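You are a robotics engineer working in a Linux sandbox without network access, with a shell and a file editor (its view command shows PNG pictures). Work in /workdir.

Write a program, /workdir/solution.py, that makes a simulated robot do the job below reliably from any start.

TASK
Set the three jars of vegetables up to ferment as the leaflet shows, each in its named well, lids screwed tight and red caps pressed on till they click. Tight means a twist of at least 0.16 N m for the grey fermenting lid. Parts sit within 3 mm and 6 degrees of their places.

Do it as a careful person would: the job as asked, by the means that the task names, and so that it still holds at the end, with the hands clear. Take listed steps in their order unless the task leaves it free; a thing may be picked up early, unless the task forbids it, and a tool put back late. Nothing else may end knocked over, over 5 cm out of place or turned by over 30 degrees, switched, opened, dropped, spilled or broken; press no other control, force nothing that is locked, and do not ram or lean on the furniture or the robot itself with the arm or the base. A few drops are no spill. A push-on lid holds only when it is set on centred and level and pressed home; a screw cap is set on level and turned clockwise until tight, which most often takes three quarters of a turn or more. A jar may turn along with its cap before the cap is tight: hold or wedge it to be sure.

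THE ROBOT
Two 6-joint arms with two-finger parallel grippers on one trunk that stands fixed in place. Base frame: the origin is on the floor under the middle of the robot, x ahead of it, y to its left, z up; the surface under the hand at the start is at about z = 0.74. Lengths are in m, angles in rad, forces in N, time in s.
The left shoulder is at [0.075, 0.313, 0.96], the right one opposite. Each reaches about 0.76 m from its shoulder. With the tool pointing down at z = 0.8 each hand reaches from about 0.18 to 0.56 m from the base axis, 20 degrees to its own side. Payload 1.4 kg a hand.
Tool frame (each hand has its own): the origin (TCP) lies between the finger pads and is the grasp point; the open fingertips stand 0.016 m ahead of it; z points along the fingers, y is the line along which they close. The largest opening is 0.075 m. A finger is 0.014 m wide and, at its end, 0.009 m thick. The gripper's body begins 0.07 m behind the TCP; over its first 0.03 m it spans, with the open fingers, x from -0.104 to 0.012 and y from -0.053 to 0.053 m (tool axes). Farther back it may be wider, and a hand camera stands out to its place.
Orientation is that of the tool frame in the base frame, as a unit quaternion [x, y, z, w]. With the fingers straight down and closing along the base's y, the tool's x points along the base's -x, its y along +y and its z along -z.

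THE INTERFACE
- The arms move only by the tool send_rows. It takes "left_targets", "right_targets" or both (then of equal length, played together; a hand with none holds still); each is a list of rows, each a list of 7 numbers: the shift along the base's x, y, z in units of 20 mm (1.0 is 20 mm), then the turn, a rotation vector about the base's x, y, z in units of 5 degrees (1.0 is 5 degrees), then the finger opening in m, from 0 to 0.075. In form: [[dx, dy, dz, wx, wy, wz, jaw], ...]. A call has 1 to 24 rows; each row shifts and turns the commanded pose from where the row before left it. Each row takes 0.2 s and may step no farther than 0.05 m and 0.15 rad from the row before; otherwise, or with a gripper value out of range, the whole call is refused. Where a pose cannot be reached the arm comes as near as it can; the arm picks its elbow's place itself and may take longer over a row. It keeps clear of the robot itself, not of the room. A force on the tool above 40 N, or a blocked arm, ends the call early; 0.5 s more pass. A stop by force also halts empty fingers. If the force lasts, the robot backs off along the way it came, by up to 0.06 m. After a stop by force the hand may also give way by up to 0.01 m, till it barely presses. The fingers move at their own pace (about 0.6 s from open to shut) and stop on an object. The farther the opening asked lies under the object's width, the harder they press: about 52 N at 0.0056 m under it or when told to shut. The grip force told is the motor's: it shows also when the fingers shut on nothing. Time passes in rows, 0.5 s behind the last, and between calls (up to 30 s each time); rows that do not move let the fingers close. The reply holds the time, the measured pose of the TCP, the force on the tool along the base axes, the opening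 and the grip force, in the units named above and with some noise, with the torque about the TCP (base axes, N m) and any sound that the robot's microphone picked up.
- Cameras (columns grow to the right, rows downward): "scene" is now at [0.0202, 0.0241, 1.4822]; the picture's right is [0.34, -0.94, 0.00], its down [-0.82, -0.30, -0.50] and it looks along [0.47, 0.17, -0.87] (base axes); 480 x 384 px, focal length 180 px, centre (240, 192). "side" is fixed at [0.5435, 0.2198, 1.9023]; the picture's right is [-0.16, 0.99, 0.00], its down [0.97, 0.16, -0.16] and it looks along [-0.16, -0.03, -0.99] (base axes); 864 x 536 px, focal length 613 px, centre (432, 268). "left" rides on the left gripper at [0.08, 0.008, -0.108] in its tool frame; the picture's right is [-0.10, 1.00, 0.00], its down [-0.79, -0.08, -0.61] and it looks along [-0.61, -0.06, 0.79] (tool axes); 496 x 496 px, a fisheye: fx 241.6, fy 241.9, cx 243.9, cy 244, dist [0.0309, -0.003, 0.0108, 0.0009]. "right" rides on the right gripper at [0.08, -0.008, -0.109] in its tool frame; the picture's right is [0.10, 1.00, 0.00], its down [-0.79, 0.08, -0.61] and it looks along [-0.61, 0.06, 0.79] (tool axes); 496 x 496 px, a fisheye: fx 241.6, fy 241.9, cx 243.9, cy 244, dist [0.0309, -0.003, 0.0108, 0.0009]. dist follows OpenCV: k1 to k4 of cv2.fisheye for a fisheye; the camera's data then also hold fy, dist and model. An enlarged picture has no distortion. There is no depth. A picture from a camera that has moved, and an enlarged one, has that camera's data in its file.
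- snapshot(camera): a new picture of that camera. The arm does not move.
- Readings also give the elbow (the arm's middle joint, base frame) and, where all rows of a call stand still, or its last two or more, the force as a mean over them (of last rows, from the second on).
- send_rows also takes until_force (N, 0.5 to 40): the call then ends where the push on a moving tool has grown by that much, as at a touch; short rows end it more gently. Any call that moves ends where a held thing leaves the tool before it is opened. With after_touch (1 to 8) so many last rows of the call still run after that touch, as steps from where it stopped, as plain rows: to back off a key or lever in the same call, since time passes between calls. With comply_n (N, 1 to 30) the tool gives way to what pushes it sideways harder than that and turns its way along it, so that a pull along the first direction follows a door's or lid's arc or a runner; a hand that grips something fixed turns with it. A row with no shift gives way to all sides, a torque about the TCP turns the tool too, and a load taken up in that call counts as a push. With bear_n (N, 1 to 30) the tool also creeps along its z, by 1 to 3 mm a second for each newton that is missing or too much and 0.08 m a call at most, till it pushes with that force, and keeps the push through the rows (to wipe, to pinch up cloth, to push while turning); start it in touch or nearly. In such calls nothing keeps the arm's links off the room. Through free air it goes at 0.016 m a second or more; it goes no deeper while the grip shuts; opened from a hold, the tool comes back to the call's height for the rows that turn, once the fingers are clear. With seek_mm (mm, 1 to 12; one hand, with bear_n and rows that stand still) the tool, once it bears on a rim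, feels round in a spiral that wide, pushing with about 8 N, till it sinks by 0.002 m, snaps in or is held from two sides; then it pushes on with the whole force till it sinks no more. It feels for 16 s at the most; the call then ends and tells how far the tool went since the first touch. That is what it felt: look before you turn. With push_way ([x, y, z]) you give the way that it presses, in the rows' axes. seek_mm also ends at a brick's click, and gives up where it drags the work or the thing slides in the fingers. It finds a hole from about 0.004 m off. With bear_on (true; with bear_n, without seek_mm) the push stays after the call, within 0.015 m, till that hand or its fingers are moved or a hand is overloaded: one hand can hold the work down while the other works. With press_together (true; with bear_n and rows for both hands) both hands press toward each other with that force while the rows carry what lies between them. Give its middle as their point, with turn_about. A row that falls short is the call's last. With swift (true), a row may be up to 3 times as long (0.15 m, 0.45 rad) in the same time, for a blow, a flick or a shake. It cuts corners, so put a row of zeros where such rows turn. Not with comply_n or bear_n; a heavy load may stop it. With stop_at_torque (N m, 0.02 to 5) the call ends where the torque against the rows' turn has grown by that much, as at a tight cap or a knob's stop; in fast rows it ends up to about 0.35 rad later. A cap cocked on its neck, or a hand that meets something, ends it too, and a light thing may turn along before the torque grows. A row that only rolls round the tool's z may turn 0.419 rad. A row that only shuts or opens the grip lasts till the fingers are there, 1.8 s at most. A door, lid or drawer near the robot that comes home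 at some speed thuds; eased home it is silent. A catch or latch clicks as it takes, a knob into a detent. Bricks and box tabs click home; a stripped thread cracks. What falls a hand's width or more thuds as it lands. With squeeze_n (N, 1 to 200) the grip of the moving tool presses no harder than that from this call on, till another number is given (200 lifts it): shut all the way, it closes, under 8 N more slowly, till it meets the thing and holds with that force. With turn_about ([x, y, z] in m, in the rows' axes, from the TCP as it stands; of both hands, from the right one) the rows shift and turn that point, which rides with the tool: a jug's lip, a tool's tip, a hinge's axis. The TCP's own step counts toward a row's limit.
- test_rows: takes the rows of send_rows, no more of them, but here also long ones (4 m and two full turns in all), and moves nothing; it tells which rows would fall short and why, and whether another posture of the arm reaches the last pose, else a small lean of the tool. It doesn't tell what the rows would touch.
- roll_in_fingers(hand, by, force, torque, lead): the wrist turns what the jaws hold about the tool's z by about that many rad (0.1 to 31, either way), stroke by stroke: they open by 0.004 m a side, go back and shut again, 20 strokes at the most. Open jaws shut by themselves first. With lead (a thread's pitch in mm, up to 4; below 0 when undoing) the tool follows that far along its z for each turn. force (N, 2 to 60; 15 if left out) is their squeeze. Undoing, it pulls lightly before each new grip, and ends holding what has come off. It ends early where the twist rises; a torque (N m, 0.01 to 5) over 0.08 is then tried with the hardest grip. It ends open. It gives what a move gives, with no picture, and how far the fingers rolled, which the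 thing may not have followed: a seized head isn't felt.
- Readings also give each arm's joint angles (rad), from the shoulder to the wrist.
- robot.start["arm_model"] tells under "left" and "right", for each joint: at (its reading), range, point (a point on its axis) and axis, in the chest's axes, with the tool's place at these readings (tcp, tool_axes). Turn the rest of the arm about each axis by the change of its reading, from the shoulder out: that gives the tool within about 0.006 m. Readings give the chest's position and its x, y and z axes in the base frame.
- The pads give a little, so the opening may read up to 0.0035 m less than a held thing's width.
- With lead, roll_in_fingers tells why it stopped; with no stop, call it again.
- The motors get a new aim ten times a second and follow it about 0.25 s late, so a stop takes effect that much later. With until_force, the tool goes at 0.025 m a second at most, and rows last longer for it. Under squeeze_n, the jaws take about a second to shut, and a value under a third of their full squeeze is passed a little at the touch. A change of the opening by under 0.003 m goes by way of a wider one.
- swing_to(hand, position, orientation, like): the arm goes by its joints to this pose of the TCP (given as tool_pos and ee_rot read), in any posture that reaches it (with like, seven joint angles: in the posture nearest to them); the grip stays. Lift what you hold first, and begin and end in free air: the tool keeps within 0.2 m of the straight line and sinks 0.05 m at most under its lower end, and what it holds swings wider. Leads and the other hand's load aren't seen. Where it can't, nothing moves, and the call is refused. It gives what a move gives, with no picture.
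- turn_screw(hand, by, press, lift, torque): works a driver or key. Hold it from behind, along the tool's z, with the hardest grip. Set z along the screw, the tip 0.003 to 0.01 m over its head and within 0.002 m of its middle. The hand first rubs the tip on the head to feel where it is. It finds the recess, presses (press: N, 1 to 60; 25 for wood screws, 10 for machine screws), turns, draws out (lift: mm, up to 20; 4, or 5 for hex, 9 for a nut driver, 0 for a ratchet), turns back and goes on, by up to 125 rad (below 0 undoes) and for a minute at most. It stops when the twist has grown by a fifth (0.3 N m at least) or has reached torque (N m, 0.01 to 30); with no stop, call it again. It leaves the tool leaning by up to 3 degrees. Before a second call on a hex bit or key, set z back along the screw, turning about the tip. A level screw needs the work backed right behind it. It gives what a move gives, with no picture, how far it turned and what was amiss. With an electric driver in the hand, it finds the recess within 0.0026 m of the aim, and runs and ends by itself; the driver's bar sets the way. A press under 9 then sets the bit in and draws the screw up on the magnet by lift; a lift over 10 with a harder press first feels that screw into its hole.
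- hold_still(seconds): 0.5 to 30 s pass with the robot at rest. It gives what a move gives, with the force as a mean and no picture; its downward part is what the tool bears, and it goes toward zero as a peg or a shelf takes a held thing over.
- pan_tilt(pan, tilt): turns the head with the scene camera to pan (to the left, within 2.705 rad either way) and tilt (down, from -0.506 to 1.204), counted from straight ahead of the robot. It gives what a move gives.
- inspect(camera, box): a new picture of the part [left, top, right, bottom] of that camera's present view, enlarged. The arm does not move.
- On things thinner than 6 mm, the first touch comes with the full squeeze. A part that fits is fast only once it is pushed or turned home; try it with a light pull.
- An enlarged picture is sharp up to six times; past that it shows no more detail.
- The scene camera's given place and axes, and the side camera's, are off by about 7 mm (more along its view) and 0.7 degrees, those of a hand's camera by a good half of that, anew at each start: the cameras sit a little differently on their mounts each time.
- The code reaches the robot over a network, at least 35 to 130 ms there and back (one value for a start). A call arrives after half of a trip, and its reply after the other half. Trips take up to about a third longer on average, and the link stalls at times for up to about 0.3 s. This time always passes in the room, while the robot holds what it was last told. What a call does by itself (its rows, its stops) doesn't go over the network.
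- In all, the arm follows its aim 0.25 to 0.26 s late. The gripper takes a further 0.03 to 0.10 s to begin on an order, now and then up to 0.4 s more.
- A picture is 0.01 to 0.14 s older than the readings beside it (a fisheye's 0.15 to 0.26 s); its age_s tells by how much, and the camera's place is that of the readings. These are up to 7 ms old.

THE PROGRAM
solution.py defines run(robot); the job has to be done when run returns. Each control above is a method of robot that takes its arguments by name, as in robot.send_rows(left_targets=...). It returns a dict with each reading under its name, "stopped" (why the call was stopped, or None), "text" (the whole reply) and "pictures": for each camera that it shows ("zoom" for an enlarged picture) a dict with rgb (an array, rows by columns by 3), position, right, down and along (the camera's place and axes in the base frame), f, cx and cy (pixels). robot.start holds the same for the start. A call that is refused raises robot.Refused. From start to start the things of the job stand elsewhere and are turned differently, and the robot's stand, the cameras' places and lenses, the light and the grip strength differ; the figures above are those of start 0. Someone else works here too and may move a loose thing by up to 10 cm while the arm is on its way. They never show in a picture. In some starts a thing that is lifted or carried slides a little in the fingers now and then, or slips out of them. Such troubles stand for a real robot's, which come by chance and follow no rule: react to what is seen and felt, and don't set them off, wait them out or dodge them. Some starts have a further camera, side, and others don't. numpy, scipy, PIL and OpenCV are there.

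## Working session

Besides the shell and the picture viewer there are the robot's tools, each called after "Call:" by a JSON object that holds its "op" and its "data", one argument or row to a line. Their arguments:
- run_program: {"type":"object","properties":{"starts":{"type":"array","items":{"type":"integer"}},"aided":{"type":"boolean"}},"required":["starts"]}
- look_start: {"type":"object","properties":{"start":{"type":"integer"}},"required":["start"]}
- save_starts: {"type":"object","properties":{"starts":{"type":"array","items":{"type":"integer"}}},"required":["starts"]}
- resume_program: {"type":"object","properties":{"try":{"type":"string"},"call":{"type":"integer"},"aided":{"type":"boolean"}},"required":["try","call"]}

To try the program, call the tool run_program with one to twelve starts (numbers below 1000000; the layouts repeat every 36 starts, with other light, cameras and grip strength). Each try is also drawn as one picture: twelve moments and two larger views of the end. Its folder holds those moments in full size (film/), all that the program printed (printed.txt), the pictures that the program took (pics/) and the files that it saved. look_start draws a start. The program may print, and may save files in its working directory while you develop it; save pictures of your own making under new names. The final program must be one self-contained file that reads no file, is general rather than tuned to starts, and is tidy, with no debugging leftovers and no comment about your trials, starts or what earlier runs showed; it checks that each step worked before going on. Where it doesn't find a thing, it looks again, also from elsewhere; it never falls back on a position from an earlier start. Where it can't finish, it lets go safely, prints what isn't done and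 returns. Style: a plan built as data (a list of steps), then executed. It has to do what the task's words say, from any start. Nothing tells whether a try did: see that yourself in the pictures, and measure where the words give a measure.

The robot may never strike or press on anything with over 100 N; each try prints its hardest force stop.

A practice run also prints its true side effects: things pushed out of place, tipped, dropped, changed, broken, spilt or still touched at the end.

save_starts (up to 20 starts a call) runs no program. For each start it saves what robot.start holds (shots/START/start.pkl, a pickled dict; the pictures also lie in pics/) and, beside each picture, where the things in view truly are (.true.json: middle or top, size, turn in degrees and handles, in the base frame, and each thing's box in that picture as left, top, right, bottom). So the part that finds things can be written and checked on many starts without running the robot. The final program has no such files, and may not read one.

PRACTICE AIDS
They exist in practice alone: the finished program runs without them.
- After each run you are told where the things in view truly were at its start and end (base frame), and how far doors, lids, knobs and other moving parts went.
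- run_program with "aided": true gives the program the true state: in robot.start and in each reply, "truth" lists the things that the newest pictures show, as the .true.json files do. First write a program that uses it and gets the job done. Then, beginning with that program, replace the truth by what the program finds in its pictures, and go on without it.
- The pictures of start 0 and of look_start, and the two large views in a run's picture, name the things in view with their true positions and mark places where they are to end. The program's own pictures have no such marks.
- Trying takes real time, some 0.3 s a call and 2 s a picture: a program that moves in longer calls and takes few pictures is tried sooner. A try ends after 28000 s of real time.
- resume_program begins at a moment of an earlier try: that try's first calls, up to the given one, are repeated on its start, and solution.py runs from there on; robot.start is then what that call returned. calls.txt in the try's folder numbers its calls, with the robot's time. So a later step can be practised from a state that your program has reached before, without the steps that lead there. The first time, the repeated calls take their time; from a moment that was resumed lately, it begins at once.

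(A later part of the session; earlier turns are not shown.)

View /workdir/dev/ends_058.png

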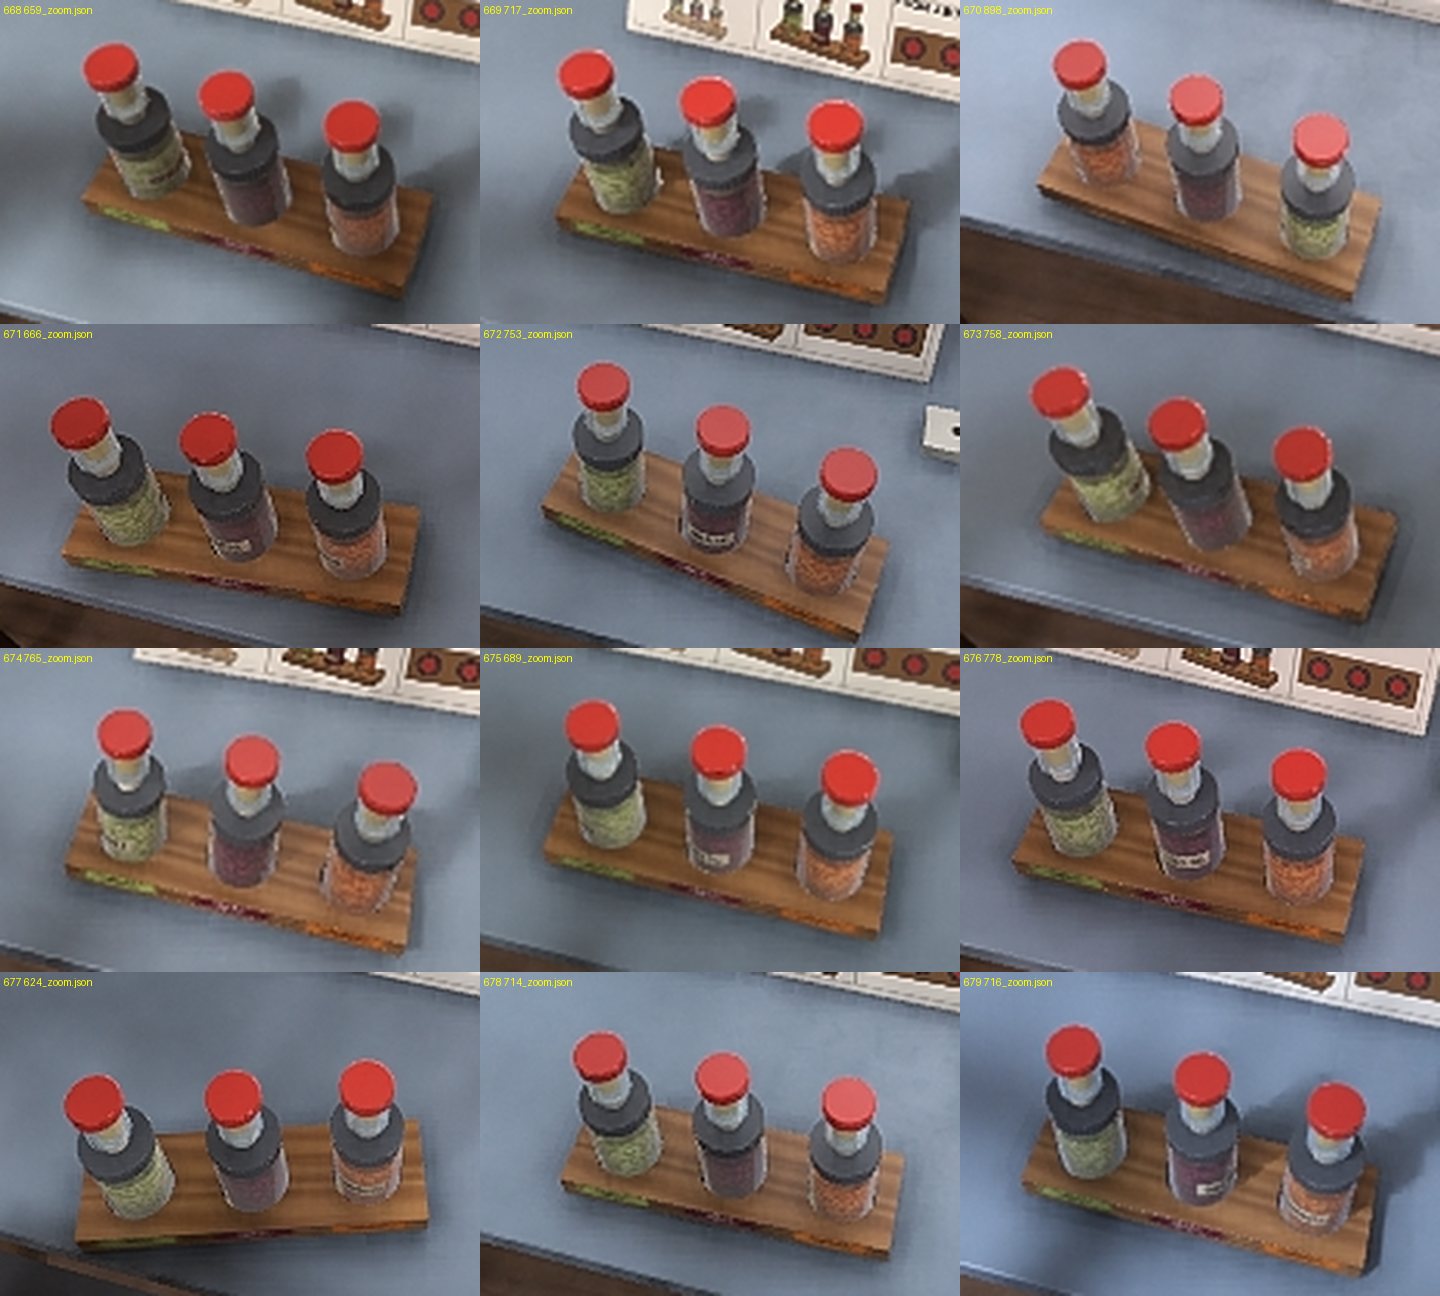

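Call:
{"op": "run_program", "data": {
  "starts": [680,681,682,683,684,685,686,687,688,689,690,691],
  "aided": false
}}

```text
start 680: the program ran to its end; ended at 1051 s after 643 calls; force stops 0; side effects: none; picture: runs/059_start680/film.png
truly, at the start (base frame, m): fermenting jar stand middle [0.345, 0.018, 0.754], turned 80.0 degrees; kraut jar middle [0.435, 0.427, 0.792], turned 142.0 degrees; stoneware weight middle [0.322, 0.265, 0.755], turned 1.0 degrees; clear airlock middle [0.455, -0.149, 0.774], turned 27.0 degrees; yellow airlock float middle [0.652, -0.31, 0.755], turned 0.0 degrees; beet jar middle [0.461, 0.303, 0.792], turned -27.0 degrees; stoneware weight middle [0.435, 0.562, 0.755], turned 164.0 degrees; clear airlock middle [0.389, -0.238, 0.774], turned -120.0 degrees; yellow airlock float middle [0.284, -0.434, 0.755], turned 52.0 degrees; carrot jar middle [0.315, 0.552, 0.792], turned -36.0 degrees; stoneware weight middle [0.294, 0.372, 0.755], turned -22.0 degrees; clear airlock middle [0.699, -0.226, 0.774], turned 169.0 degrees; yellow airlock float middle [0.312, -0.192, 0.755], turned -11.0 degrees; grey fermenting lid middle [0.473, 0.204, 0.754], turned 85.0 degrees; red airlock cap middle [0.339, -0.374, 0.746], turned 62.0 degrees; grey fermenting lid middle [0.485, 0.064, 0.754], turned 168.0 degrees
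truly, at the end (base frame, m): fermenting jar stand middle [0.345, 0.018, 0.754], turned 80.0 degrees; kraut jar middle [0.329, -0.082, 0.802], turned 17.0 degrees; stoneware weight middle [0.329, -0.081, 0.837], turned -97.0 degrees; clear airlock middle [0.345, 0.017, 0.889], turned 55.0 degrees; yellow airlock float middle [0.362, 0.115, 0.895], turned 55.0 degrees; beet jar middle [0.345, 0.017, 0.802], turned 162.0 degrees; stoneware weight middle [0.344, 0.015, 0.837], turned -42.0 degrees; clear airlock middle [0.329, -0.082, 0.889], turned -91.0 degrees; yellow airlock float middle [0.344, 0.018, 0.895], turned 148.0 degrees; carrot jar middle [0.361, 0.115, 0.802], turned 145.0 degrees; clear airlock middle [0.361, 0.116, 0.889], turned -159.0 degrees; yellow airlock float middle [0.329, -0.081, 0.895], turned 13.0 degrees; grey fermenting lid middle [0.345, 0.017, 0.856], turned -72.0 degrees; red airlock cap middle [0.345, 0.017, 0.92], turned 126.0 degrees; grey fermenting lid middle [0.361, 0.115, 0.856], turned 95.0 degrees; red airlock cap middle [0.361, 0.116, 0.92], turned 55.0 degrees
All three jars are set up.

start 681: the program ran to its end; ended at 1100 s after 628 calls; force stops 0; side effects: none; picture: runs/059_start681/film.png
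truly, at the start (base frame, m): fermenting jar stand middle [0.369, 0.099, 0.754], turned -91.0 degrees; kraut jar middle [0.441, 0.438, 0.792], turned 89.0 degrees; stoneware weight middle [0.418, 0.57, 0.755], turned 59.0 degrees; clear airlock middle [0.275, -0.003, 0.774], turned -165.0 degrees; yellow airlock float middle [0.374, -0.288, 0.755], turned -84.0 degrees; beet jar middle [0.319, 0.454, 0.792], turned -110.0 degrees; stoneware weight middle [0.473, 0.289, 0.755], turned 101.0 degrees; clear airlock middle [0.438, -0.231, 0.774], turned -39.0 degrees; yellow airlock float middle [0.623, -0.264, 0.755], turned 56.0 degrees; carrot jar middle [0.566, 0.364, 0.792], turned -78.0 degrees; stoneware weight middle [0.278, 0.288, 0.755], turned -157.0 degrees; clear airlock middle [0.703, -0.253, 0.774], turned -36.0 degrees; yellow airlock float middle [0.388, -0.11, 0.755], turned -95.0 degrees; grey fermenting lid middle [0.382, 0.319, 0.754], turned -55.0 degrees; red airlock cap middle [0.305, -0.106, 0.746], turned 157.0 degrees; grey fermenting lid middle [0.479, 0.111, 0.754], turned -109.0 degrees
truly, at the end (base frame, m): fermenting jar stand middle [0.369, 0.099, 0.754], turned -91.0 degrees; kraut jar middle [0.37, 0.199, 0.802], turned -1.0 degrees; stoneware weight middle [0.368, 0.099, 0.837], turned -62.0 degrees; clear airlock middle [0.37, 0.199, 0.889], turned -98.0 degrees; yellow airlock float middle [0.368, -0.001, 0.895], turned -44.0 degrees; beet jar middle [0.368, 0.098, 0.802], turned 134.0 degrees; stoneware weight middle [0.371, 0.2, 0.837], turned 34.0 degrees; clear airlock middle [0.368, 0.098, 0.889], turned -4.0 degrees; yellow airlock float middle [0.369, 0.098, 0.895], turned 97.0 degrees; carrot jar middle [0.368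, -0.001, 0.802], turned 55.0 degrees; stoneware weight middle [0.367, -0.001, 0.837], turned 39.0 degrees; clear airlock middle [0.368, -0.001, 0.889], turned -33.0 degrees; yellow airlock float middle [0.371, 0.199, 0.895], turned -69.0 degrees; grey fermenting lid middle [0.37, 0.199, 0.856], turned -127.0 degrees; red airlock cap middle [0.37, 0.199, 0.92], turned -162.0 degrees; grey fermenting lid middle [0.368, 0.098, 0.856], turned -124.0 degrees
All three jars are set up.

start 682: the program ran to its end; ended at 1643 s after 950 calls; force stops 0; side effects: none; picture: runs/059_start682/film.png
truly, at the start (base frame, m): fermenting jar stand middle [0.42, 0.215, 0.754], turned -90.0 degrees; kraut jar middle [0.46, 0.651, 0.792], turned -89.0 degrees; stoneware weight middle [0.32, 0.237, 0.755], turned -50.0 degrees; clear airlock middle [0.491, -0.284, 0.774], turned -74.0 degrees; yellow airlock float middle [0.449, -0.237, 0.755], turned -91.0 degrees; beet jar middle [0.527, 0.326, 0.792], turned -12.0 degrees; stoneware weight middle [0.633, 0.647, 0.755], turned 12.0 degrees; clear airlock middle [0.643, -0.054, 0.774], turned -10.0 degrees; yellow airlock float middle [0.329, 0.097, 0.755], turned 156.0 degrees; carrot jar middle [0.587, 0.527, 0.792], turned -148.0 degrees; stoneware weight middle [0.366, 0.472, 0.755], turned -167.0 degrees; clear airlock middle [0.716, -0.139, 0.774], turned 15.0 degrees; yellow airlock float middle [0.442, -0.045, 0.755], turned 107.0 degrees; grey fermenting lid middle [0.453, 0.553, 0.754], turned -171.0 degrees; red airlock cap middle [0.398, -0.124, 0.746], turned 52.0 degrees; grey fermenting lid middle [0.541, 0.191, 0.754], turned -158.0 degrees
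truly, at the end (base frame, m): fermenting jar stand middle [0.42, 0.215, 0.754], turned -90.0 degrees; kraut jar middle [0.42, 0.316, 0.802], turned 84.0 degrees; stoneware weight middle [0.42, 0.213, 0.837], turned -101.0 degrees; clear airlock middle [0.42, 0.315, 0.889], turned 15.0 degrees; yellow airlock float middle [0.421, 0.115, 0.895], turned -51.0 degrees; beet jar middle [0.419, 0.214, 0.802], turned -156.0 degrees; stoneware weight middle [0.42, 0.115, 0.837], turned -99.0 degrees; clear airlock middle [0.42, 0.214, 0.889], turned 47.0 degrees; yellow airlock float middle [0.421, 0.214, 0.895], turned -105.0 degrees; carrot jar middle [0.42, 0.115, 0.802], turned -118.0 degrees; stoneware weight middle [0.42, 0.316, 0.837], turned -12.0 degrees; clear airlock middle [0.42, 0.115, 0.889], turned 68.0 degrees; yellow airlock float middle [0.421, 0.315, 0.895], turned 127.0 degrees; grey fermenting lid middle [0.419, 0.214, 0.856], turned 16.0 degrees; red airlock cap middle [0.42, 0.315, 0.92], turned 107.0 degrees; grey fermenting lid middle [0.42, 0.115, 0.856], turned 165.0 degrees
jar for the kraut: the jar has slid in the fingers
jar for the kraut: the left arm was stopped: stopped in row 5 (left hand): the held thing left the tool; the commanded pose is now the measured one
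jar for the kraut: the left arm was stopped: stopped in row 14 (left hand): the held thing left the tool; the commanded pose is now the measured one
jar for the kraut: the jar does not rest as it seemed to
float for the kraut: the float is not where it was
All three jars are set up.

start 683: the program ran to its end; ended at 1291 s after 769 calls; force stops 0; side effects: none; picture: runs/059_start683/film.png
truly, at the start (base frame, m): fermenting jar stand middle [0.472, 0.27, 0.754], turned 87.0 degrees; kraut jar middle [0.526, 0.593, 0.792], turned -114.0 degrees; stoneware weight middle [0.352, 0.357, 0.755], turned 97.0 degrees; clear airlock middle [0.704, -0.111, 0.774], turned -40.0 degrees; yellow airlock float middle [0.732, -0.034, 0.755], turned 150.0 degrees; beet jar middle [0.64, 0.582, 0.792], turned 3.0 degrees; stoneware weight middle [0.371, 0.681, 0.755], turned 12.0 degrees; clear airlock middle [0.35, -0.074, 0.774], turned 177.0 degrees; yellow airlock float middle [0.494, -0.196, 0.755], turned 175.0 degrees; carrot jar middle [0.345, 0.577, 0.792], turned 69.0 degrees; stoneware weight middle [0.433, 0.542, 0.755], turned -170.0 degrees; clear airlock middle [0.439, -0.126, 0.774], turned 32.0 degrees; yellow airlock float middle [0.56, 0.065, 0.755], turned 65.0 degrees; grey fermenting lid middle [0.586, 0.302, 0.754], turned -65.0 degrees; red airlock cap middle [0.364, 0.029, 0.746], turned 86.0 degrees; grey fermenting lid middle [0.587, 0.192, 0.754], turned -61.0 degrees
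truly, at the end (base frame, m): fermenting jar stand middle [0.472, 0.27, 0.754], turned 87.0 degrees; kraut jar middle [0.467, 0.169, 0.802], turned 21.0 degrees; stoneware weight middle [0.466, 0.169, 0.837], turned -107.0 degrees; clear airlock middle [0.479, 0.368, 0.889], turned 30.0 degrees; yellow airlock float middle [0.478, 0.369, 0.895], turned -159.0 degrees; beet jar middle [0.473, 0.269, 0.802], turned -175.0 degrees; stoneware weight middle [0.48, 0.367, 0.837], turned -154.0 degrees; clear airlock middle [0.467, 0.17, 0.889], turned -150.0 degrees; yellow airlock float middle [0.474, 0.269, 0.895], turned -130.0 degrees; carrot jar middle [0.479, 0.368, 0.802], turned -92.0 degrees; stoneware weight middle [0.473, 0.268, 0.837], turned 7.0 degrees; clear airlock middle [0.473, 0.269, 0.889], turned 76.0 degrees; yellow airlock float middle [0.467, 0.169, 0.895], turned 65.0 degrees; grey fermenting lid middle [0.473, 0.269, 0.856], turned 99.0 degrees; red airlock cap middle [0.467, 0.17, 0.92], turned 111.0 degrees; grey fermenting lid middle [0.479, 0.368, 0.856], turned -119.0 degrees
All three jars are set up.

start 684: the program ran to its end; ended at 1061 s after 612 calls; force stops 0; side effects: none; picture: runs/059_start684/film.png
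truly, at the start (base frame, m): fermenting jar stand middle [0.338, 0.232, 0.754], turned -90.0 degrees; kraut jar middle [0.372, 0.684, 0.792], turned 65.0 degrees; stoneware weight middle [0.375, 0.594, 0.755], turned 148.0 degrees; clear airlock middle [0.309, -0.095, 0.774], turned 45.0 degrees; yellow airlock float middle [0.397, -0.249, 0.755], turned -13.0 degrees; beet jar middle [0.522, 0.399, 0.792], turned 68.0 degrees; stoneware weight middle [0.289, 0.529, 0.755], turned 125.0 degrees; clear airlock middle [0.316, -0.159, 0.774], turned 129.0 degrees; yellow airlock float middle [0.432, 0.127, 0.755], turned -102.0 degrees; carrot jar middle [0.642, 0.575, 0.792], turned 41.0 degrees; stoneware weight middle [0.468, 0.558, 0.755], turned 64.0 degrees; clear airlock middle [0.573, -0.241, 0.774], turned -21.0 degrees; yellow airlock float middle [0.588, -0.035, 0.755], turned -3.0 degrees; grey fermenting lid middle [0.412, 0.455, 0.754], turned 118.0 degrees; red airlock cap middle [0.383, -0.057, 0.746], turned -39.0 degrees; grey fermenting lid middle [0.499, 0.285, 0.754], turned -137.0 degrees
truly, at the end (base frame, m): fermenting jar stand middle [0.338, 0.232, 0.754], turned -90.0 degrees; kraut jar middle [0.337, 0.331, 0.802], turned -53.0 degrees; stoneware weight middle [0.34, 0.232, 0.837], turned -8.0 degrees; clear airlock middle [0.337, 0.331, 0.889], turned 111.0 degrees; yellow airlock float middle [0.339, 0.131, 0.895], turned 37.0 degrees; beet jar middle [0.34, 0.23, 0.802], turned -56.0 degrees; stoneware weight middle [0.34, 0.132, 0.837], turned -19.0 degrees; clear airlock middle [0.339, 0.23, 0.889], turned 175.0 degrees; yellow airlock float middle [0.339, 0.331, 0.895], turned -63.0 degrees; carrot jar middle [0.339, 0.131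, 0.802], turned -3.0 degrees; stoneware weight middle [0.337, 0.332, 0.837], turned -33.0 degrees; clear airlock middle [0.34, 0.131, 0.889], turned 32.0 degrees; yellow airlock float middle [0.338, 0.231, 0.895], turned 15.0 degrees; grey fermenting lid middle [0.339, 0.131, 0.856], turned -12.0 degrees; red airlock cap middle [0.337, 0.331, 0.92], turned 16.0 degrees; grey fermenting lid middle [0.34, 0.23, 0.856], turned 113.0 degrees
All three jars are set up.

start 685: the program ran to its end; ended at 1062 s after 637 calls; force stops 0; side effects: none; picture: runs/059_start685/film.png
truly, at the start (base frame, m): fermenting jar stand middle [0.37, 0.265, 0.754], turned -90.0 degrees; kraut jar middle [0.449, 0.627, 0.792], turned 95.0 degrees; stoneware weight middle [0.424, 0.702, 0.755], turned -159.0 degrees; clear airlock middle [0.657, -0.016, 0.774], turned -82.0 degrees; yellow airlock float middle [0.49, 0.318, 0.755], turned 17.0 degrees; beet jar middle [0.383, 0.525, 0.792], turned 171.0 degrees; stoneware weight middle [0.291, 0.534, 0.755], turned 131.0 degrees; clear airlock middle [0.4, -0.2, 0.774], turned 3.0 degrees; yellow airlock float middle [0.468, -0.134, 0.755], turned -5.0 degrees; carrot jar middle [0.539, 0.713, 0.792], turned 138.0 degrees; stoneware weight middle [0.348, 0.642, 0.755], turned -25.0 degrees; clear airlock middle [0.342, -0.116, 0.774], turned 47.0 degrees; yellow airlock float middle [0.566, -0.199, 0.755], turned 170.0 degrees; grey fermenting lid middle [0.492, 0.444, 0.754], turned 9.0 degrees; red airlock cap middle [0.469, 0.251, 0.746], turned -18.0 degrees; grey fermenting lid middle [0.601, 0.603, 0.754], turned -46.0 degrees
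truly, at the end (base frame, m): fermenting jar stand middle [0.37, 0.265, 0.754], turned -90.0 degrees; kraut jar middle [0.371, 0.366, 0.802], turned -11.0 degrees; stoneware weight middle [0.37, 0.166, 0.837], turned 24.0 degrees; clear airlock middle [0.369, 0.165, 0.889], turned -61.0 degrees; yellow airlock float middle [0.371, 0.365, 0.895], turned 26.0 degrees; beet jar middle [0.369, 0.265, 0.802], turned 84.0 degrees; stoneware weight middle [0.369, 0.265, 0.837], turned 22.0 degrees; clear airlock middle [0.369, 0.265, 0.889], turned 51.0 degrees; yellow airlock float middle [0.37, 0.265, 0.895], turned 34.0 degrees; carrot jar middle [0.369, 0.165, 0.802], turned 2.0 degrees; stoneware weight middle [0.37, 0.366, 0.837], turned -141.0 degrees; clear airlock middle [0.37, 0.366, 0.889], turned 115.0 degrees; yellow airlock float middle [0.37, 0.166, 0.895], turned -143.0 degrees; grey fermenting lid middle [0.371, 0.366, 0.856], turned -67.0 degrees; red airlock cap middle [0.369, 0.265, 0.92], turned 42.0 degrees; grey fermenting lid middle [0.369, 0.165, 0.856], turned 157.0 degrees
jar for the beet: the jar is not where it was
All three jars are set up.

start 686: the program ran to its end; ended at 1104 s after 668 calls; force stops 0; side effects: none; picture: runs/059_start686/film.png
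truly, at the start (base frame, m): fermenting jar stand middle [0.317, 0.197, 0.754], turned -92.0 degrees; kraut jar middle [0.445, 0.501, 0.792], turned -134.0 degrees; stoneware weight middle [0.418, 0.619, 0.755], turned -17.0 degrees; clear airlock middle [0.561, -0.223, 0.774], turned 111.0 degrees; yellow airlock float middle [0.234, 0.207, 0.755], turned -167.0 degrees; beet jar middle [0.533, 0.493, 0.792], turned -176.0 degrees; stoneware weight middle [0.64, 0.567, 0.755], turned 136.0 degrees; clear airlock middle [0.327, -0.274, 0.774], turned 175.0 degrees; yellow airlock float middle [0.409, -0.004, 0.755], turned 115.0 degrees; carrot jar middle [0.257, 0.587, 0.792], turned 81.0 degrees; stoneware weight middle [0.337, 0.424, 0.755], turned 76.0 degrees; clear airlock middle [0.27, -0.191, 0.774], turned -90.0 degrees; yellow airlock float middle [0.26, 0.012, 0.755], turned 112.0 degrees; grey fermenting lid middle [0.449, 0.281, 0.754], turned -73.0 degrees; red airlock cap middle [0.307, -0.063, 0.746], turned -65.0 degrees; grey fermenting lid middle [0.426, 0.195, 0.754], turned 85.0 degrees
truly, at the end (base frame, m): fermenting jar stand middle [0.317, 0.197, 0.754], turned -92.0 degrees; kraut jar middle [0.321, 0.297, 0.802], turned 122.0 degrees; clear airlock middle [0.317, 0.196, 0.889], turned 166.0 degrees; yellow airlock float middle [0.323, 0.297, 0.895], turned -137.0 degrees; beet jar middle [0.317, 0.196, 0.802], turned 62.0 degrees; stoneware weight middle [0.315, 0.098, 0.837], turned 33.0 degrees; clear airlock middle [0.314, 0.098, 0.889], turned -138.0 degrees; yellow airlock float middle [0.315, 0.097, 0.895], turned 102.0 degrees; carrot jar middle [0.314, 0.097, 0.802], turned -66.0 degrees; stoneware weight middle [0.321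, 0.297, 0.837], turned -31.0 degrees; clear airlock middle [0.321, 0.297, 0.889], turned -24.0 degrees; yellow airlock float middle [0.318, 0.196, 0.895], turned -176.0 degrees; grey fermenting lid middle [0.317, 0.196, 0.856], turned -125.0 degrees; red airlock cap middle [0.317, 0.196, 0.92], turned -32.0 degrees; grey fermenting lid middle [0.314, 0.097, 0.856], turned 70.0 degrees; red airlock cap middle [0.314, 0.098, 0.92], turned 135.0 degrees
weight for the kraut: the weight sits 1.6 mm aside, -0.2 mm high and leans 1 degrees
weight for the carrot: one cap is not where it was
All three jars are set up.

start 687: the program ran to its end; ended at 1113 s after 676 calls; force stops 0; side effects: none; picture: runs/059_start687/film.png
truly, at the start (base frame, m): fermenting jar stand middle [0.317, 0.125, 0.754], turned -89.0 degrees; kraut jar middle [0.331, 0.601, 0.792], turned 139.0 degrees; stoneware weight middle [0.398, 0.396, 0.755], turned 26.0 degrees; clear airlock middle [0.264, -0.323, 0.774], turned -114.0 degrees; yellow airlock float middle [0.642, -0.121, 0.755], turned -20.0 degrees; beet jar middle [0.283, 0.511, 0.792], turned -2.0 degrees; stoneware weight middle [0.248, 0.35, 0.755], turned -6.0 degrees; clear airlock middle [0.511, -0.363, 0.774], turned 25.0 degrees; yellow airlock float middle [0.591, -0.159, 0.755], turned -63.0 degrees; carrot jar middle [0.607, 0.459, 0.792], turned 26.0 degrees; stoneware weight middle [0.51, 0.545, 0.755], turned 119.0 degrees; clear airlock middle [0.271, -0.217, 0.774], turned -17.0 degrees; yellow airlock float middle [0.539, -0.155, 0.755], turned 67.0 degrees; grey fermenting lid middle [0.486, 0.412, 0.754], turned 8.0 degrees; red airlock cap middle [0.346, -0.075, 0.746], turned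 91.0 degrees; grey fermenting lid middle [0.456, 0.125, 0.754], turned 84.0 degrees
truly, at the end (base frame, m): fermenting jar stand middle [0.317, 0.125, 0.754], turned -89.0 degrees; kraut jar middle [0.314, 0.225, 0.802], turned -57.0 degrees; stoneware weight middle [0.315, 0.224, 0.837], turned -137.0 degrees; clear airlock middle [0.319, 0.026, 0.889], turned -61.0 degrees; yellow airlock float middle [0.319, 0.026, 0.895], turned -30.0 degrees; beet jar middle [0.317, 0.125, 0.802], turned 175.0 degrees; stoneware weight middle [0.318, 0.026, 0.837], turned 90.0 degrees; clear airlock middle [0.318, 0.125, 0.889], turned 94.0 degrees; yellow airlock float middle [0.317, 0.126, 0.895], turned -18.0 degrees; carrot jar middle [0.319, 0.026, 0.802], turned -163.0 degrees; stoneware weight middle [0.318, 0.125, 0.837], turned -49.0 degrees; clear airlock middle [0.314, 0.225, 0.889], turned 35.0 degrees; yellow airlock float middle [0.316, 0.225, 0.895], turned 109.0 degrees; grey fermenting lid middle [0.317, 0.125, 0.856], turned -145.0 degrees; red airlock cap middle [0.318, 0.125, 0.92], turned 95.0 degrees; grey fermenting lid middle [0.314, 0.225, 0.856], turned -38.0 degrees
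All three jars are set up.

start 688: the program ran to its end; ended at 1159 s after 719 calls; force stops 0; side effects: none; picture: runs/059_start688/film.png
truly, at the start (base frame, m): fermenting jar stand middle [0.37, 0.165, 0.754], turned -90.0 degrees; kraut jar middle [0.462, 0.512, 0.792], turned 173.0 degrees; stoneware weight middle [0.372, 0.364, 0.755], turned 78.0 degrees; clear airlock middle [0.529, 0.026, 0.774], turned -43.0 degrees; yellow airlock float middle [0.302, -0.2, 0.755], turned -74.0 degrees; beet jar middle [0.476, 0.401, 0.792], turned 146.0 degrees; stoneware weight middle [0.278, 0.228, 0.755], turned 104.0 degrees; clear airlock middle [0.7, -0.105, 0.774], turned 41.0 degrees; yellow airlock float middle [0.386, -0.285, 0.755], turned -20.0 degrees; carrot jar middle [0.384, 0.607, 0.792], turned 141.0 degrees; stoneware weight middle [0.358, 0.465, 0.755], turned -120.0 degrees; clear airlock middle [0.628, -0.128, 0.774], turned 144.0 degrees; yellow airlock float middle [0.465, -0.188, 0.755], turned 137.0 degrees; grey fermenting lid middle [0.588, 0.46, 0.754], turned -177.0 degrees; red airlock cap middle [0.356, -0.048, 0.746], turned -8.0 degrees; grey fermenting lid middle [0.473, 0.141, 0.754], turned -109.0 degrees
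truly, at the end (base frame, m): fermenting jar stand middle [0.37, 0.165, 0.754], turned -90.0 degrees; kraut jar middle [0.37, 0.265, 0.802], turned 58.0 degrees; stoneware weight middle [0.371, 0.264, 0.837], turned -11.0 degrees; clear airlock middle [0.37, 0.265, 0.889], turned -19.0 degrees; yellow airlock float middle [0.369, 0.264, 0.895], turned -17.0 degrees; beet jar middle [0.368, 0.163, 0.802], turned -72.0 degrees; stoneware weight middle [0.369, 0.163, 0.837], turned -1.0 degrees; clear airlock middle [0.368, 0.063, 0.889], turned 44.0 degrees; yellow airlock float middle [0.367, 0.165, 0.895], turned 34.0 degrees; carrot jar middle [0.368, 0.063, 0.802], turned 7.0 degrees; stoneware weight middle [0.368, 0.064, 0.837], turned 121.0 degrees; clear airlock middle [0.368, 0.163, 0.889], turned -176.0 degrees; yellow airlock float middle [0.368, 0.064, 0.895], turned 171.0 degrees; grey fermenting lid middle [0.368, 0.063, 0.856], turned 79.0 degrees; red airlock cap middle [0.37, 0.265, 0.92], turned 35.0 degrees; grey fermenting lid middle [0.368, 0.163, 0.856], turned 107.0 degrees
weight for the kraut: the weight sits 1.9 mm aside, -0.2 mm high and leans 1 degrees
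weight for the beet: the weight is not where it was
weight for the carrot: the weight does not rest as it seemed to
weight for the carrot: the weight sits 1.5 mm aside, 0.3 mm high and leans 0 degrees
weight for the carrot: the weight sits 1.4 mm aside, 0.0 mm high and leans 1 degrees
All three jars are set up.

start 689: the program ran to its end; ended at 1206 s after 698 calls; force stops 0; side effects: none; picture: runs/059_start689/film.png
truly, at the start (base frame, m): fermenting jar stand middle [0.359, 0.192, 0.754], turned -89.0 degrees; kraut jar middle [0.3, 0.587, 0.792], turned 154.0 degrees; stoneware weight middle [0.293, 0.463, 0.755], turned 65.0 degrees; clear airlock middle [0.395, -0.081, 0.757], turned -98.0 degrees; yellow airlock float middle [0.388, -0.121, 0.755], turned 95.0 degrees; beet jar middle [0.53, 0.641, 0.792], turned 72.0 degrees; stoneware weight middle [0.371, 0.685, 0.755], turned -158.0 degrees; clear airlock middle [0.407, -0.272, 0.774], turned 39.0 degrees; yellow airlock float middle [0.248, -0.121, 0.755], turned 175.0 degrees; carrot jar middle [0.412, 0.533, 0.792], turned 104.0 degrees; stoneware weight middle [0.292, 0.388, 0.755], turned -153.0 degrees; clear airlock middle [0.311, -0.171, 0.774], turned -158.0 degrees; yellow airlock float middle [0.517, -0.267, 0.755], turned 55.0 degrees; grey fermenting lid middle [0.413, 0.41, 0.754], turned -54.0 degrees; red airlock cap middle [0.262, 0.056, 0.746], turned -11.0 degrees; grey fermenting lid middle [0.479, 0.192, 0.754], turned 34.0 degrees
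truly, at the end (base frame, m): fermenting jar stand middle [0.359, 0.192, 0.754], turned -89.0 degrees; kraut jar middle [0.358, 0.29, 0.802], turned -78.0 degrees; stoneware weight middle [0.357, 0.19, 0.837], turned -123.0 degrees; clear airlock middle [0.361, 0.091, 0.889], turned -135.0 degrees; yellow airlock float middle [0.358, 0.192, 0.895], turned 127.0 degrees; beet jar middle [0.357, 0.19, 0.802], turned -100.0 degrees; stoneware weight middle [0.359, 0.291, 0.837], turned -31.0 degrees; clear airlock middle [0.357, 0.19, 0.889], turned 127.0 degrees; yellow airlock float middle [0.359, 0.291, 0.895], turned -114.0 degrees; carrot jar middle [0.361, 0.091, 0.802], turned -61.0 degrees; stoneware weight middle [0.361, 0.091, 0.837], turned 41.0 degrees; clear airlock middle [0.358, 0.29, 0.889], turned -99.0 degrees; yellow airlock float middle [0.36, 0.09, 0.895], turned 102.0 degrees; grey fermenting lid middle [0.358, 0.29, 0.856], turned 108.0 degrees; red airlock cap middle [0.358, 0.29, 0.92], turned 52.0 degrees; grey fermenting lid middle [0.361, 0.091, 0.856], turned -45.0 degrees
jar for the beet: the jar is not where it was
All three jars are set up.

start 690: the program ran to its end; ended at 1114 s after 801 calls; force stops 0; side effects: ferment beet broken; picture: runs/059_start690/film.png
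truly, at the start (base frame, m): fermenting jar stand middle [0.442, 0.196, 0.754], turned -85.0 degrees; kraut jar middle [0.419, 0.572, 0.792], turned 98.0 degrees; stoneware weight middle [0.567, 0.438, 0.755], turned 56.0 degrees; clear airlock middle [0.407, -0.016, 0.774], turned 74.0 degrees; yellow airlock float middle [0.661, -0.096, 0.755], turned -124.0 degrees; beet jar middle [0.419, 0.445, 0.792], turned -113.0 degrees; stoneware weight middle [0.647, 0.553, 0.755], turned -56.0 degrees; clear airlock middle [0.474, -0.171, 0.774], turned 66.0 degrees; yellow airlock float middle [0.367, -0.213, 0.755], turned 136.0 degrees; carrot jar middle [0.531, 0.541, 0.792], turned 34.0 degrees; stoneware weight middle [0.332, 0.628, 0.755], turned -96.0 degrees; clear airlock middle [0.49, 0.003, 0.774], turned 8.0 degrees; yellow airlock float middle [0.404, -0.161, 0.755], turned 1.0 degrees; grey fermenting lid middle [0.574, 0.323, 0.754], turned -68.0 degrees; red airlock cap middle [0.31, 0.136, 0.746], turned -46.0 degrees; grey fermenting lid middle [0.579, 0.161, 0.754], turned 19.0 degrees
truly, at the end (base frame, m): fermenting jar stand middle [0.441, 0.196, 0.754], turned -85.0 degrees; kraut jar middle [0.433, 0.295, 0.802], turned 46.0 degrees; stoneware weight middle [0.45, 0.096, 0.837], turned -11.0 degrees; clear airlock middle [0.433, 0.295, 0.889], turned 116.0 degrees; yellow airlock float middle [0.661, -0.096, 0.755], turned -124.0 degrees; beet jar middle [-10.36, 3.718, -59.986], turned 113.0 degrees; stoneware weight middle [0.647, 0.553, 0.755], turned -56.0 degrees; clear airlock middle [0.474, -0.171, 0.774], turned 66.0 degrees; yellow airlock float middle [0.449, 0.097, 0.895], turned 167.0 degrees; carrot jar middle [0.449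, 0.096, 0.802], turned -42.0 degrees; stoneware weight middle [0.433, 0.295, 0.837], turned 75.0 degrees; clear airlock middle [0.449, 0.096, 0.889], turned 16.0 degrees; yellow airlock float middle [0.432, 0.295, 0.895], turned 53.0 degrees; grey fermenting lid middle [0.433, 0.295, 0.856], turned 152.0 degrees; red airlock cap middle [0.449, 0.096, 0.92], turned -40.0 degrees; grey fermenting lid middle [0.449, 0.096, 0.856], turned -18.0 degrees
jar for the kraut: the left arm did not get where it should
jar for the kraut: the jar has slid in the fingers
jar for the kraut: the left arm was stopped: stopped in row 1 (left hand): the held thing left the tool; the commanded pose is now the measured one
jar for the beet: no jar is to be seen
jar for the beet: no jar is to be seen
jar for the beet: no jar is to be seen
jar for the beet: no jar is to be seen
jar for the beet: no jar is to be seen
jar for the beet: no jar is to be seen
jar for the beet: no jar is to be seen
jar for the beet: no jar is to be seen
weight for the carrot: the weight sits 1.5 mm aside, -0.0 mm high and leans 1 degrees
Not done: jar for the beet, weight for the beet, lid for the beet, airlock for the beet, float for the beet, cap for the beet

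start 691: the program ran to its end; ended at 1116 s after 669 calls; force stops 0; side effects: none; picture: runs/059_start691/film.png
truly, at the start (base frame, m): fermenting jar stand middle [0.42, 0.115, 0.754], turned -90.0 degrees; kraut jar middle [0.389, 0.363, 0.792], turned -11.0 degrees; stoneware weight middle [0.499, 0.341, 0.755], turned -177.0 degrees; clear airlock middle [0.49, -0.162, 0.774], turned 45.0 degrees; yellow airlock float middle [0.607, -0.035, 0.755], turned 105.0 degrees; beet jar middle [0.59, 0.352, 0.792], turned -163.0 degrees; stoneware weight middle [0.544, 0.441, 0.755], turned -29.0 degrees; clear airlock middle [0.41, -0.361, 0.774], turned -36.0 degrees; yellow airlock float middle [0.455, -0.212, 0.755], turned -92.0 degrees; carrot jar middle [0.706, 0.41, 0.792], turned 52.0 degrees; stoneware weight middle [0.619, 0.507, 0.755], turned 16.0 degrees; clear airlock middle [0.533, -0.016, 0.774], turned -3.0 degrees; yellow airlock float middle [0.431, -0.159, 0.755], turned 89.0 degrees; grey fermenting lid middle [0.537, 0.251, 0.754], turned -138.0 degrees; red airlock cap middle [0.319, 0.207, 0.746], turned 127.0 degrees; grey fermenting lid middle [0.399, -0.097, 0.754], turned -78.0 degrees
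truly, at the end (base frame, m): fermenting jar stand middle [0.42, 0.115, 0.754], turned -90.0 degrees; kraut jar middle [0.42, 0.216, 0.802], turned -113.0 degrees; stoneware weight middle [0.42, 0.216, 0.837], turned 84.0 degrees; clear airlock middle [0.42, 0.014, 0.889], turned 68.0 degrees; yellow airlock float middle [0.421, 0.014, 0.895], turned 120.0 degrees; beet jar middle [0.421, 0.114, 0.802], turned 64.0 degrees; stoneware weight middle [0.422, 0.114, 0.837], turned -172.0 degrees; clear airlock middle [0.421, 0.114, 0.889], turned 23.0 degrees; yellow airlock float middle [0.421, 0.115, 0.895], turned -56.0 degrees; carrot jar middle [0.421, 0.013, 0.802], turned -41.0 degrees; stoneware weight middle [0.42, 0.014, 0.837], turned -118.0 degrees; clear airlock middle [0.42, 0.217, 0.889], turned 47.0 degrees; yellow airlock float middle [0.419, 0.216, 0.895], turned 127.0 degrees; grey fermenting lid middle [0.421, 0.114, 0.856], turned 108.0 degrees; red airlock cap middle [0.421, 0.114, 0.92], turned 78.0 degrees; grey fermenting lid middle [0.42, 0.216, 0.856], turned -120.0 degrees
cap for the kraut: the cap has shifted
All three jars are set up.
```

```bash
cd /workdir/runs/059_start690; ls; cat printed.txt; sed -n 1,90p calls.txt | cut -c1-260; ls pics | head -60
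```

```text
calls.txt
film
film.png
pics
printed.txt
solution.py
jar for the kraut: the left arm did not get where it should
jar for the kraut: the jar has slid in the fingers
jar for the kraut: the left arm was stopped: stopped in row 1 (left hand): the held thing left the tool; the commanded pose is now the measured one
jar for the beet: no jar is to be seen
jar for the beet: no jar is to be seen
jar for the beet: no jar is to be seen
jar for the beet: no jar is to be seen
jar for the beet: no jar is to be seen
jar for the beet: no jar is to be seen
jar for the beet: no jar is to be seen
jar for the beet: no jar is to be seen
weight for the carrot: the weight sits 1.5 mm aside, -0.0 mm high and leans 1 degrees
Not done: jar for the beet, weight for the beet, lid for the beet, airlock for the beet, float for the beet, cap for the beet
1 4.2 s send_rows
2 8.2 s send_rows
3 9.3 s pan_tilt
4 10.4 s hold_still
5 10.5 s snapshot
6 10.7 s inspect
7 13.4 s inspect
8 13.8 s inspect
9 13.9 s inspect
10 14.0 s inspect
11 14.1 s inspect
12 14.2 s inspect
13 14.4 s inspect
14 31.5 s send_rows
15 31.6 s inspect
16 31.9 s snapshot
17 37.8 s send_rows
18 37.9 s snapshot
19 41.3 s send_rows
20 41.4 s snapshot
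21 41.8 s inspect
22 44.6 s send_rows
23 44.7 s inspect
24 46.4 s send_rows
25 48.2 s send_rows
26 54.5 s send_rows
27 55.5 s send_rows
28 56.2 s send_rows
29 58.6 s send_rows
30 60.4 s send_rows
31 60.5 s snapshot
32 65.0 s inspect
33 66.6 s send_rows
34 67.4 s send_rows
35 69.8 s send_rows
36 74.0 s send_rows
37 74.1 s snapshot
38 74.2 s inspect
39 74.5 s inspect
40 74.6 s inspect
41 74.7 s inspect
42 74.8 s inspect
43 74.9 s inspect
44 75.0 s inspect
45 83.4 s send_rows
46 83.5 s snapshot
47 84.5 s inspect
48 84.7 s inspect
49 84.9 s inspect
50 85.2 s inspect
51 90.3 s send_rows
52 90.4 s snapshot
53 90.7 s inspect
54 90.9 s inspect
55 91.1 s inspect
56 91.3 s inspect
57 97.3 s send_rows
58 98.0 s send_rows
59 98.1 s snapshot
60 99.0 s inspect
61 99.6 s inspect
62 100.6 s inspect
63 101.9 s inspect
64 107.8 s send_rows
65 107.9 s snapshot
66 108.3 s inspect
67 108.6 s inspect
68 108.8 s inspect
69 109.0 s inspect
70 111.8 s send_rows
71 111.9 s snapshot
72 112.3 s inspect
73 112.6 s inspect
74 112.8 s inspect
75 113.0 s inspect
76 116.6 s send_rows
77 116.7 s snapshot
78 117.2 s inspect
79 117.5 s inspect
80 117.9 s inspect
81 118.3 s inspect
82 124.5 s send_rows
83 125.7 s send_rows
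84 131.2 s send_rows
85 131.3 s inspect
86 131.6 s snapshot
87 132.4 s inspect
88 132.7 s inspect
89 132.9 s inspect
90 133.2 s inspect
000_left.json
000_left.png
000_right.json
000_right.png
000_scene.json
000_scene.png
000_side.json
000_side.png
006_scene.json
006_scene.png
007_zoom.json
007_zoom.png
008_zoom.json
008_zoom.png
009_zoom.json
009_zoom.png
010_zoom.json
010_zoom.png
011_zoom.json
011_zoom.png
012_zoom.json
012_zoom.png
013_zoom.json
013_zoom.png
014_zoom.json
014_zoom.png
017_zoom.json
017_zoom.png
018_left.json
018_left.png
021_left.json
021_left.png
023_left.json
023_left.png
024_zoom.json
024_zoom.png
027_zoom.json
027_zoom.png
037_left.json
037_left.png
038_zoom.json
038_zoom.png
045_scene.json
045_scene.png
046_zoom.json
046_zoom.png
047_zoom.json
047_zoom.png
048_zoom.json
048_zoom.png
049_zoom.json
049_zoom.png
050_zoom.json
050_zoom.png
051_zoom.json
051_zoom.png
052_zoom.json
052_zoom.png
055_left.json
055_left.png
```

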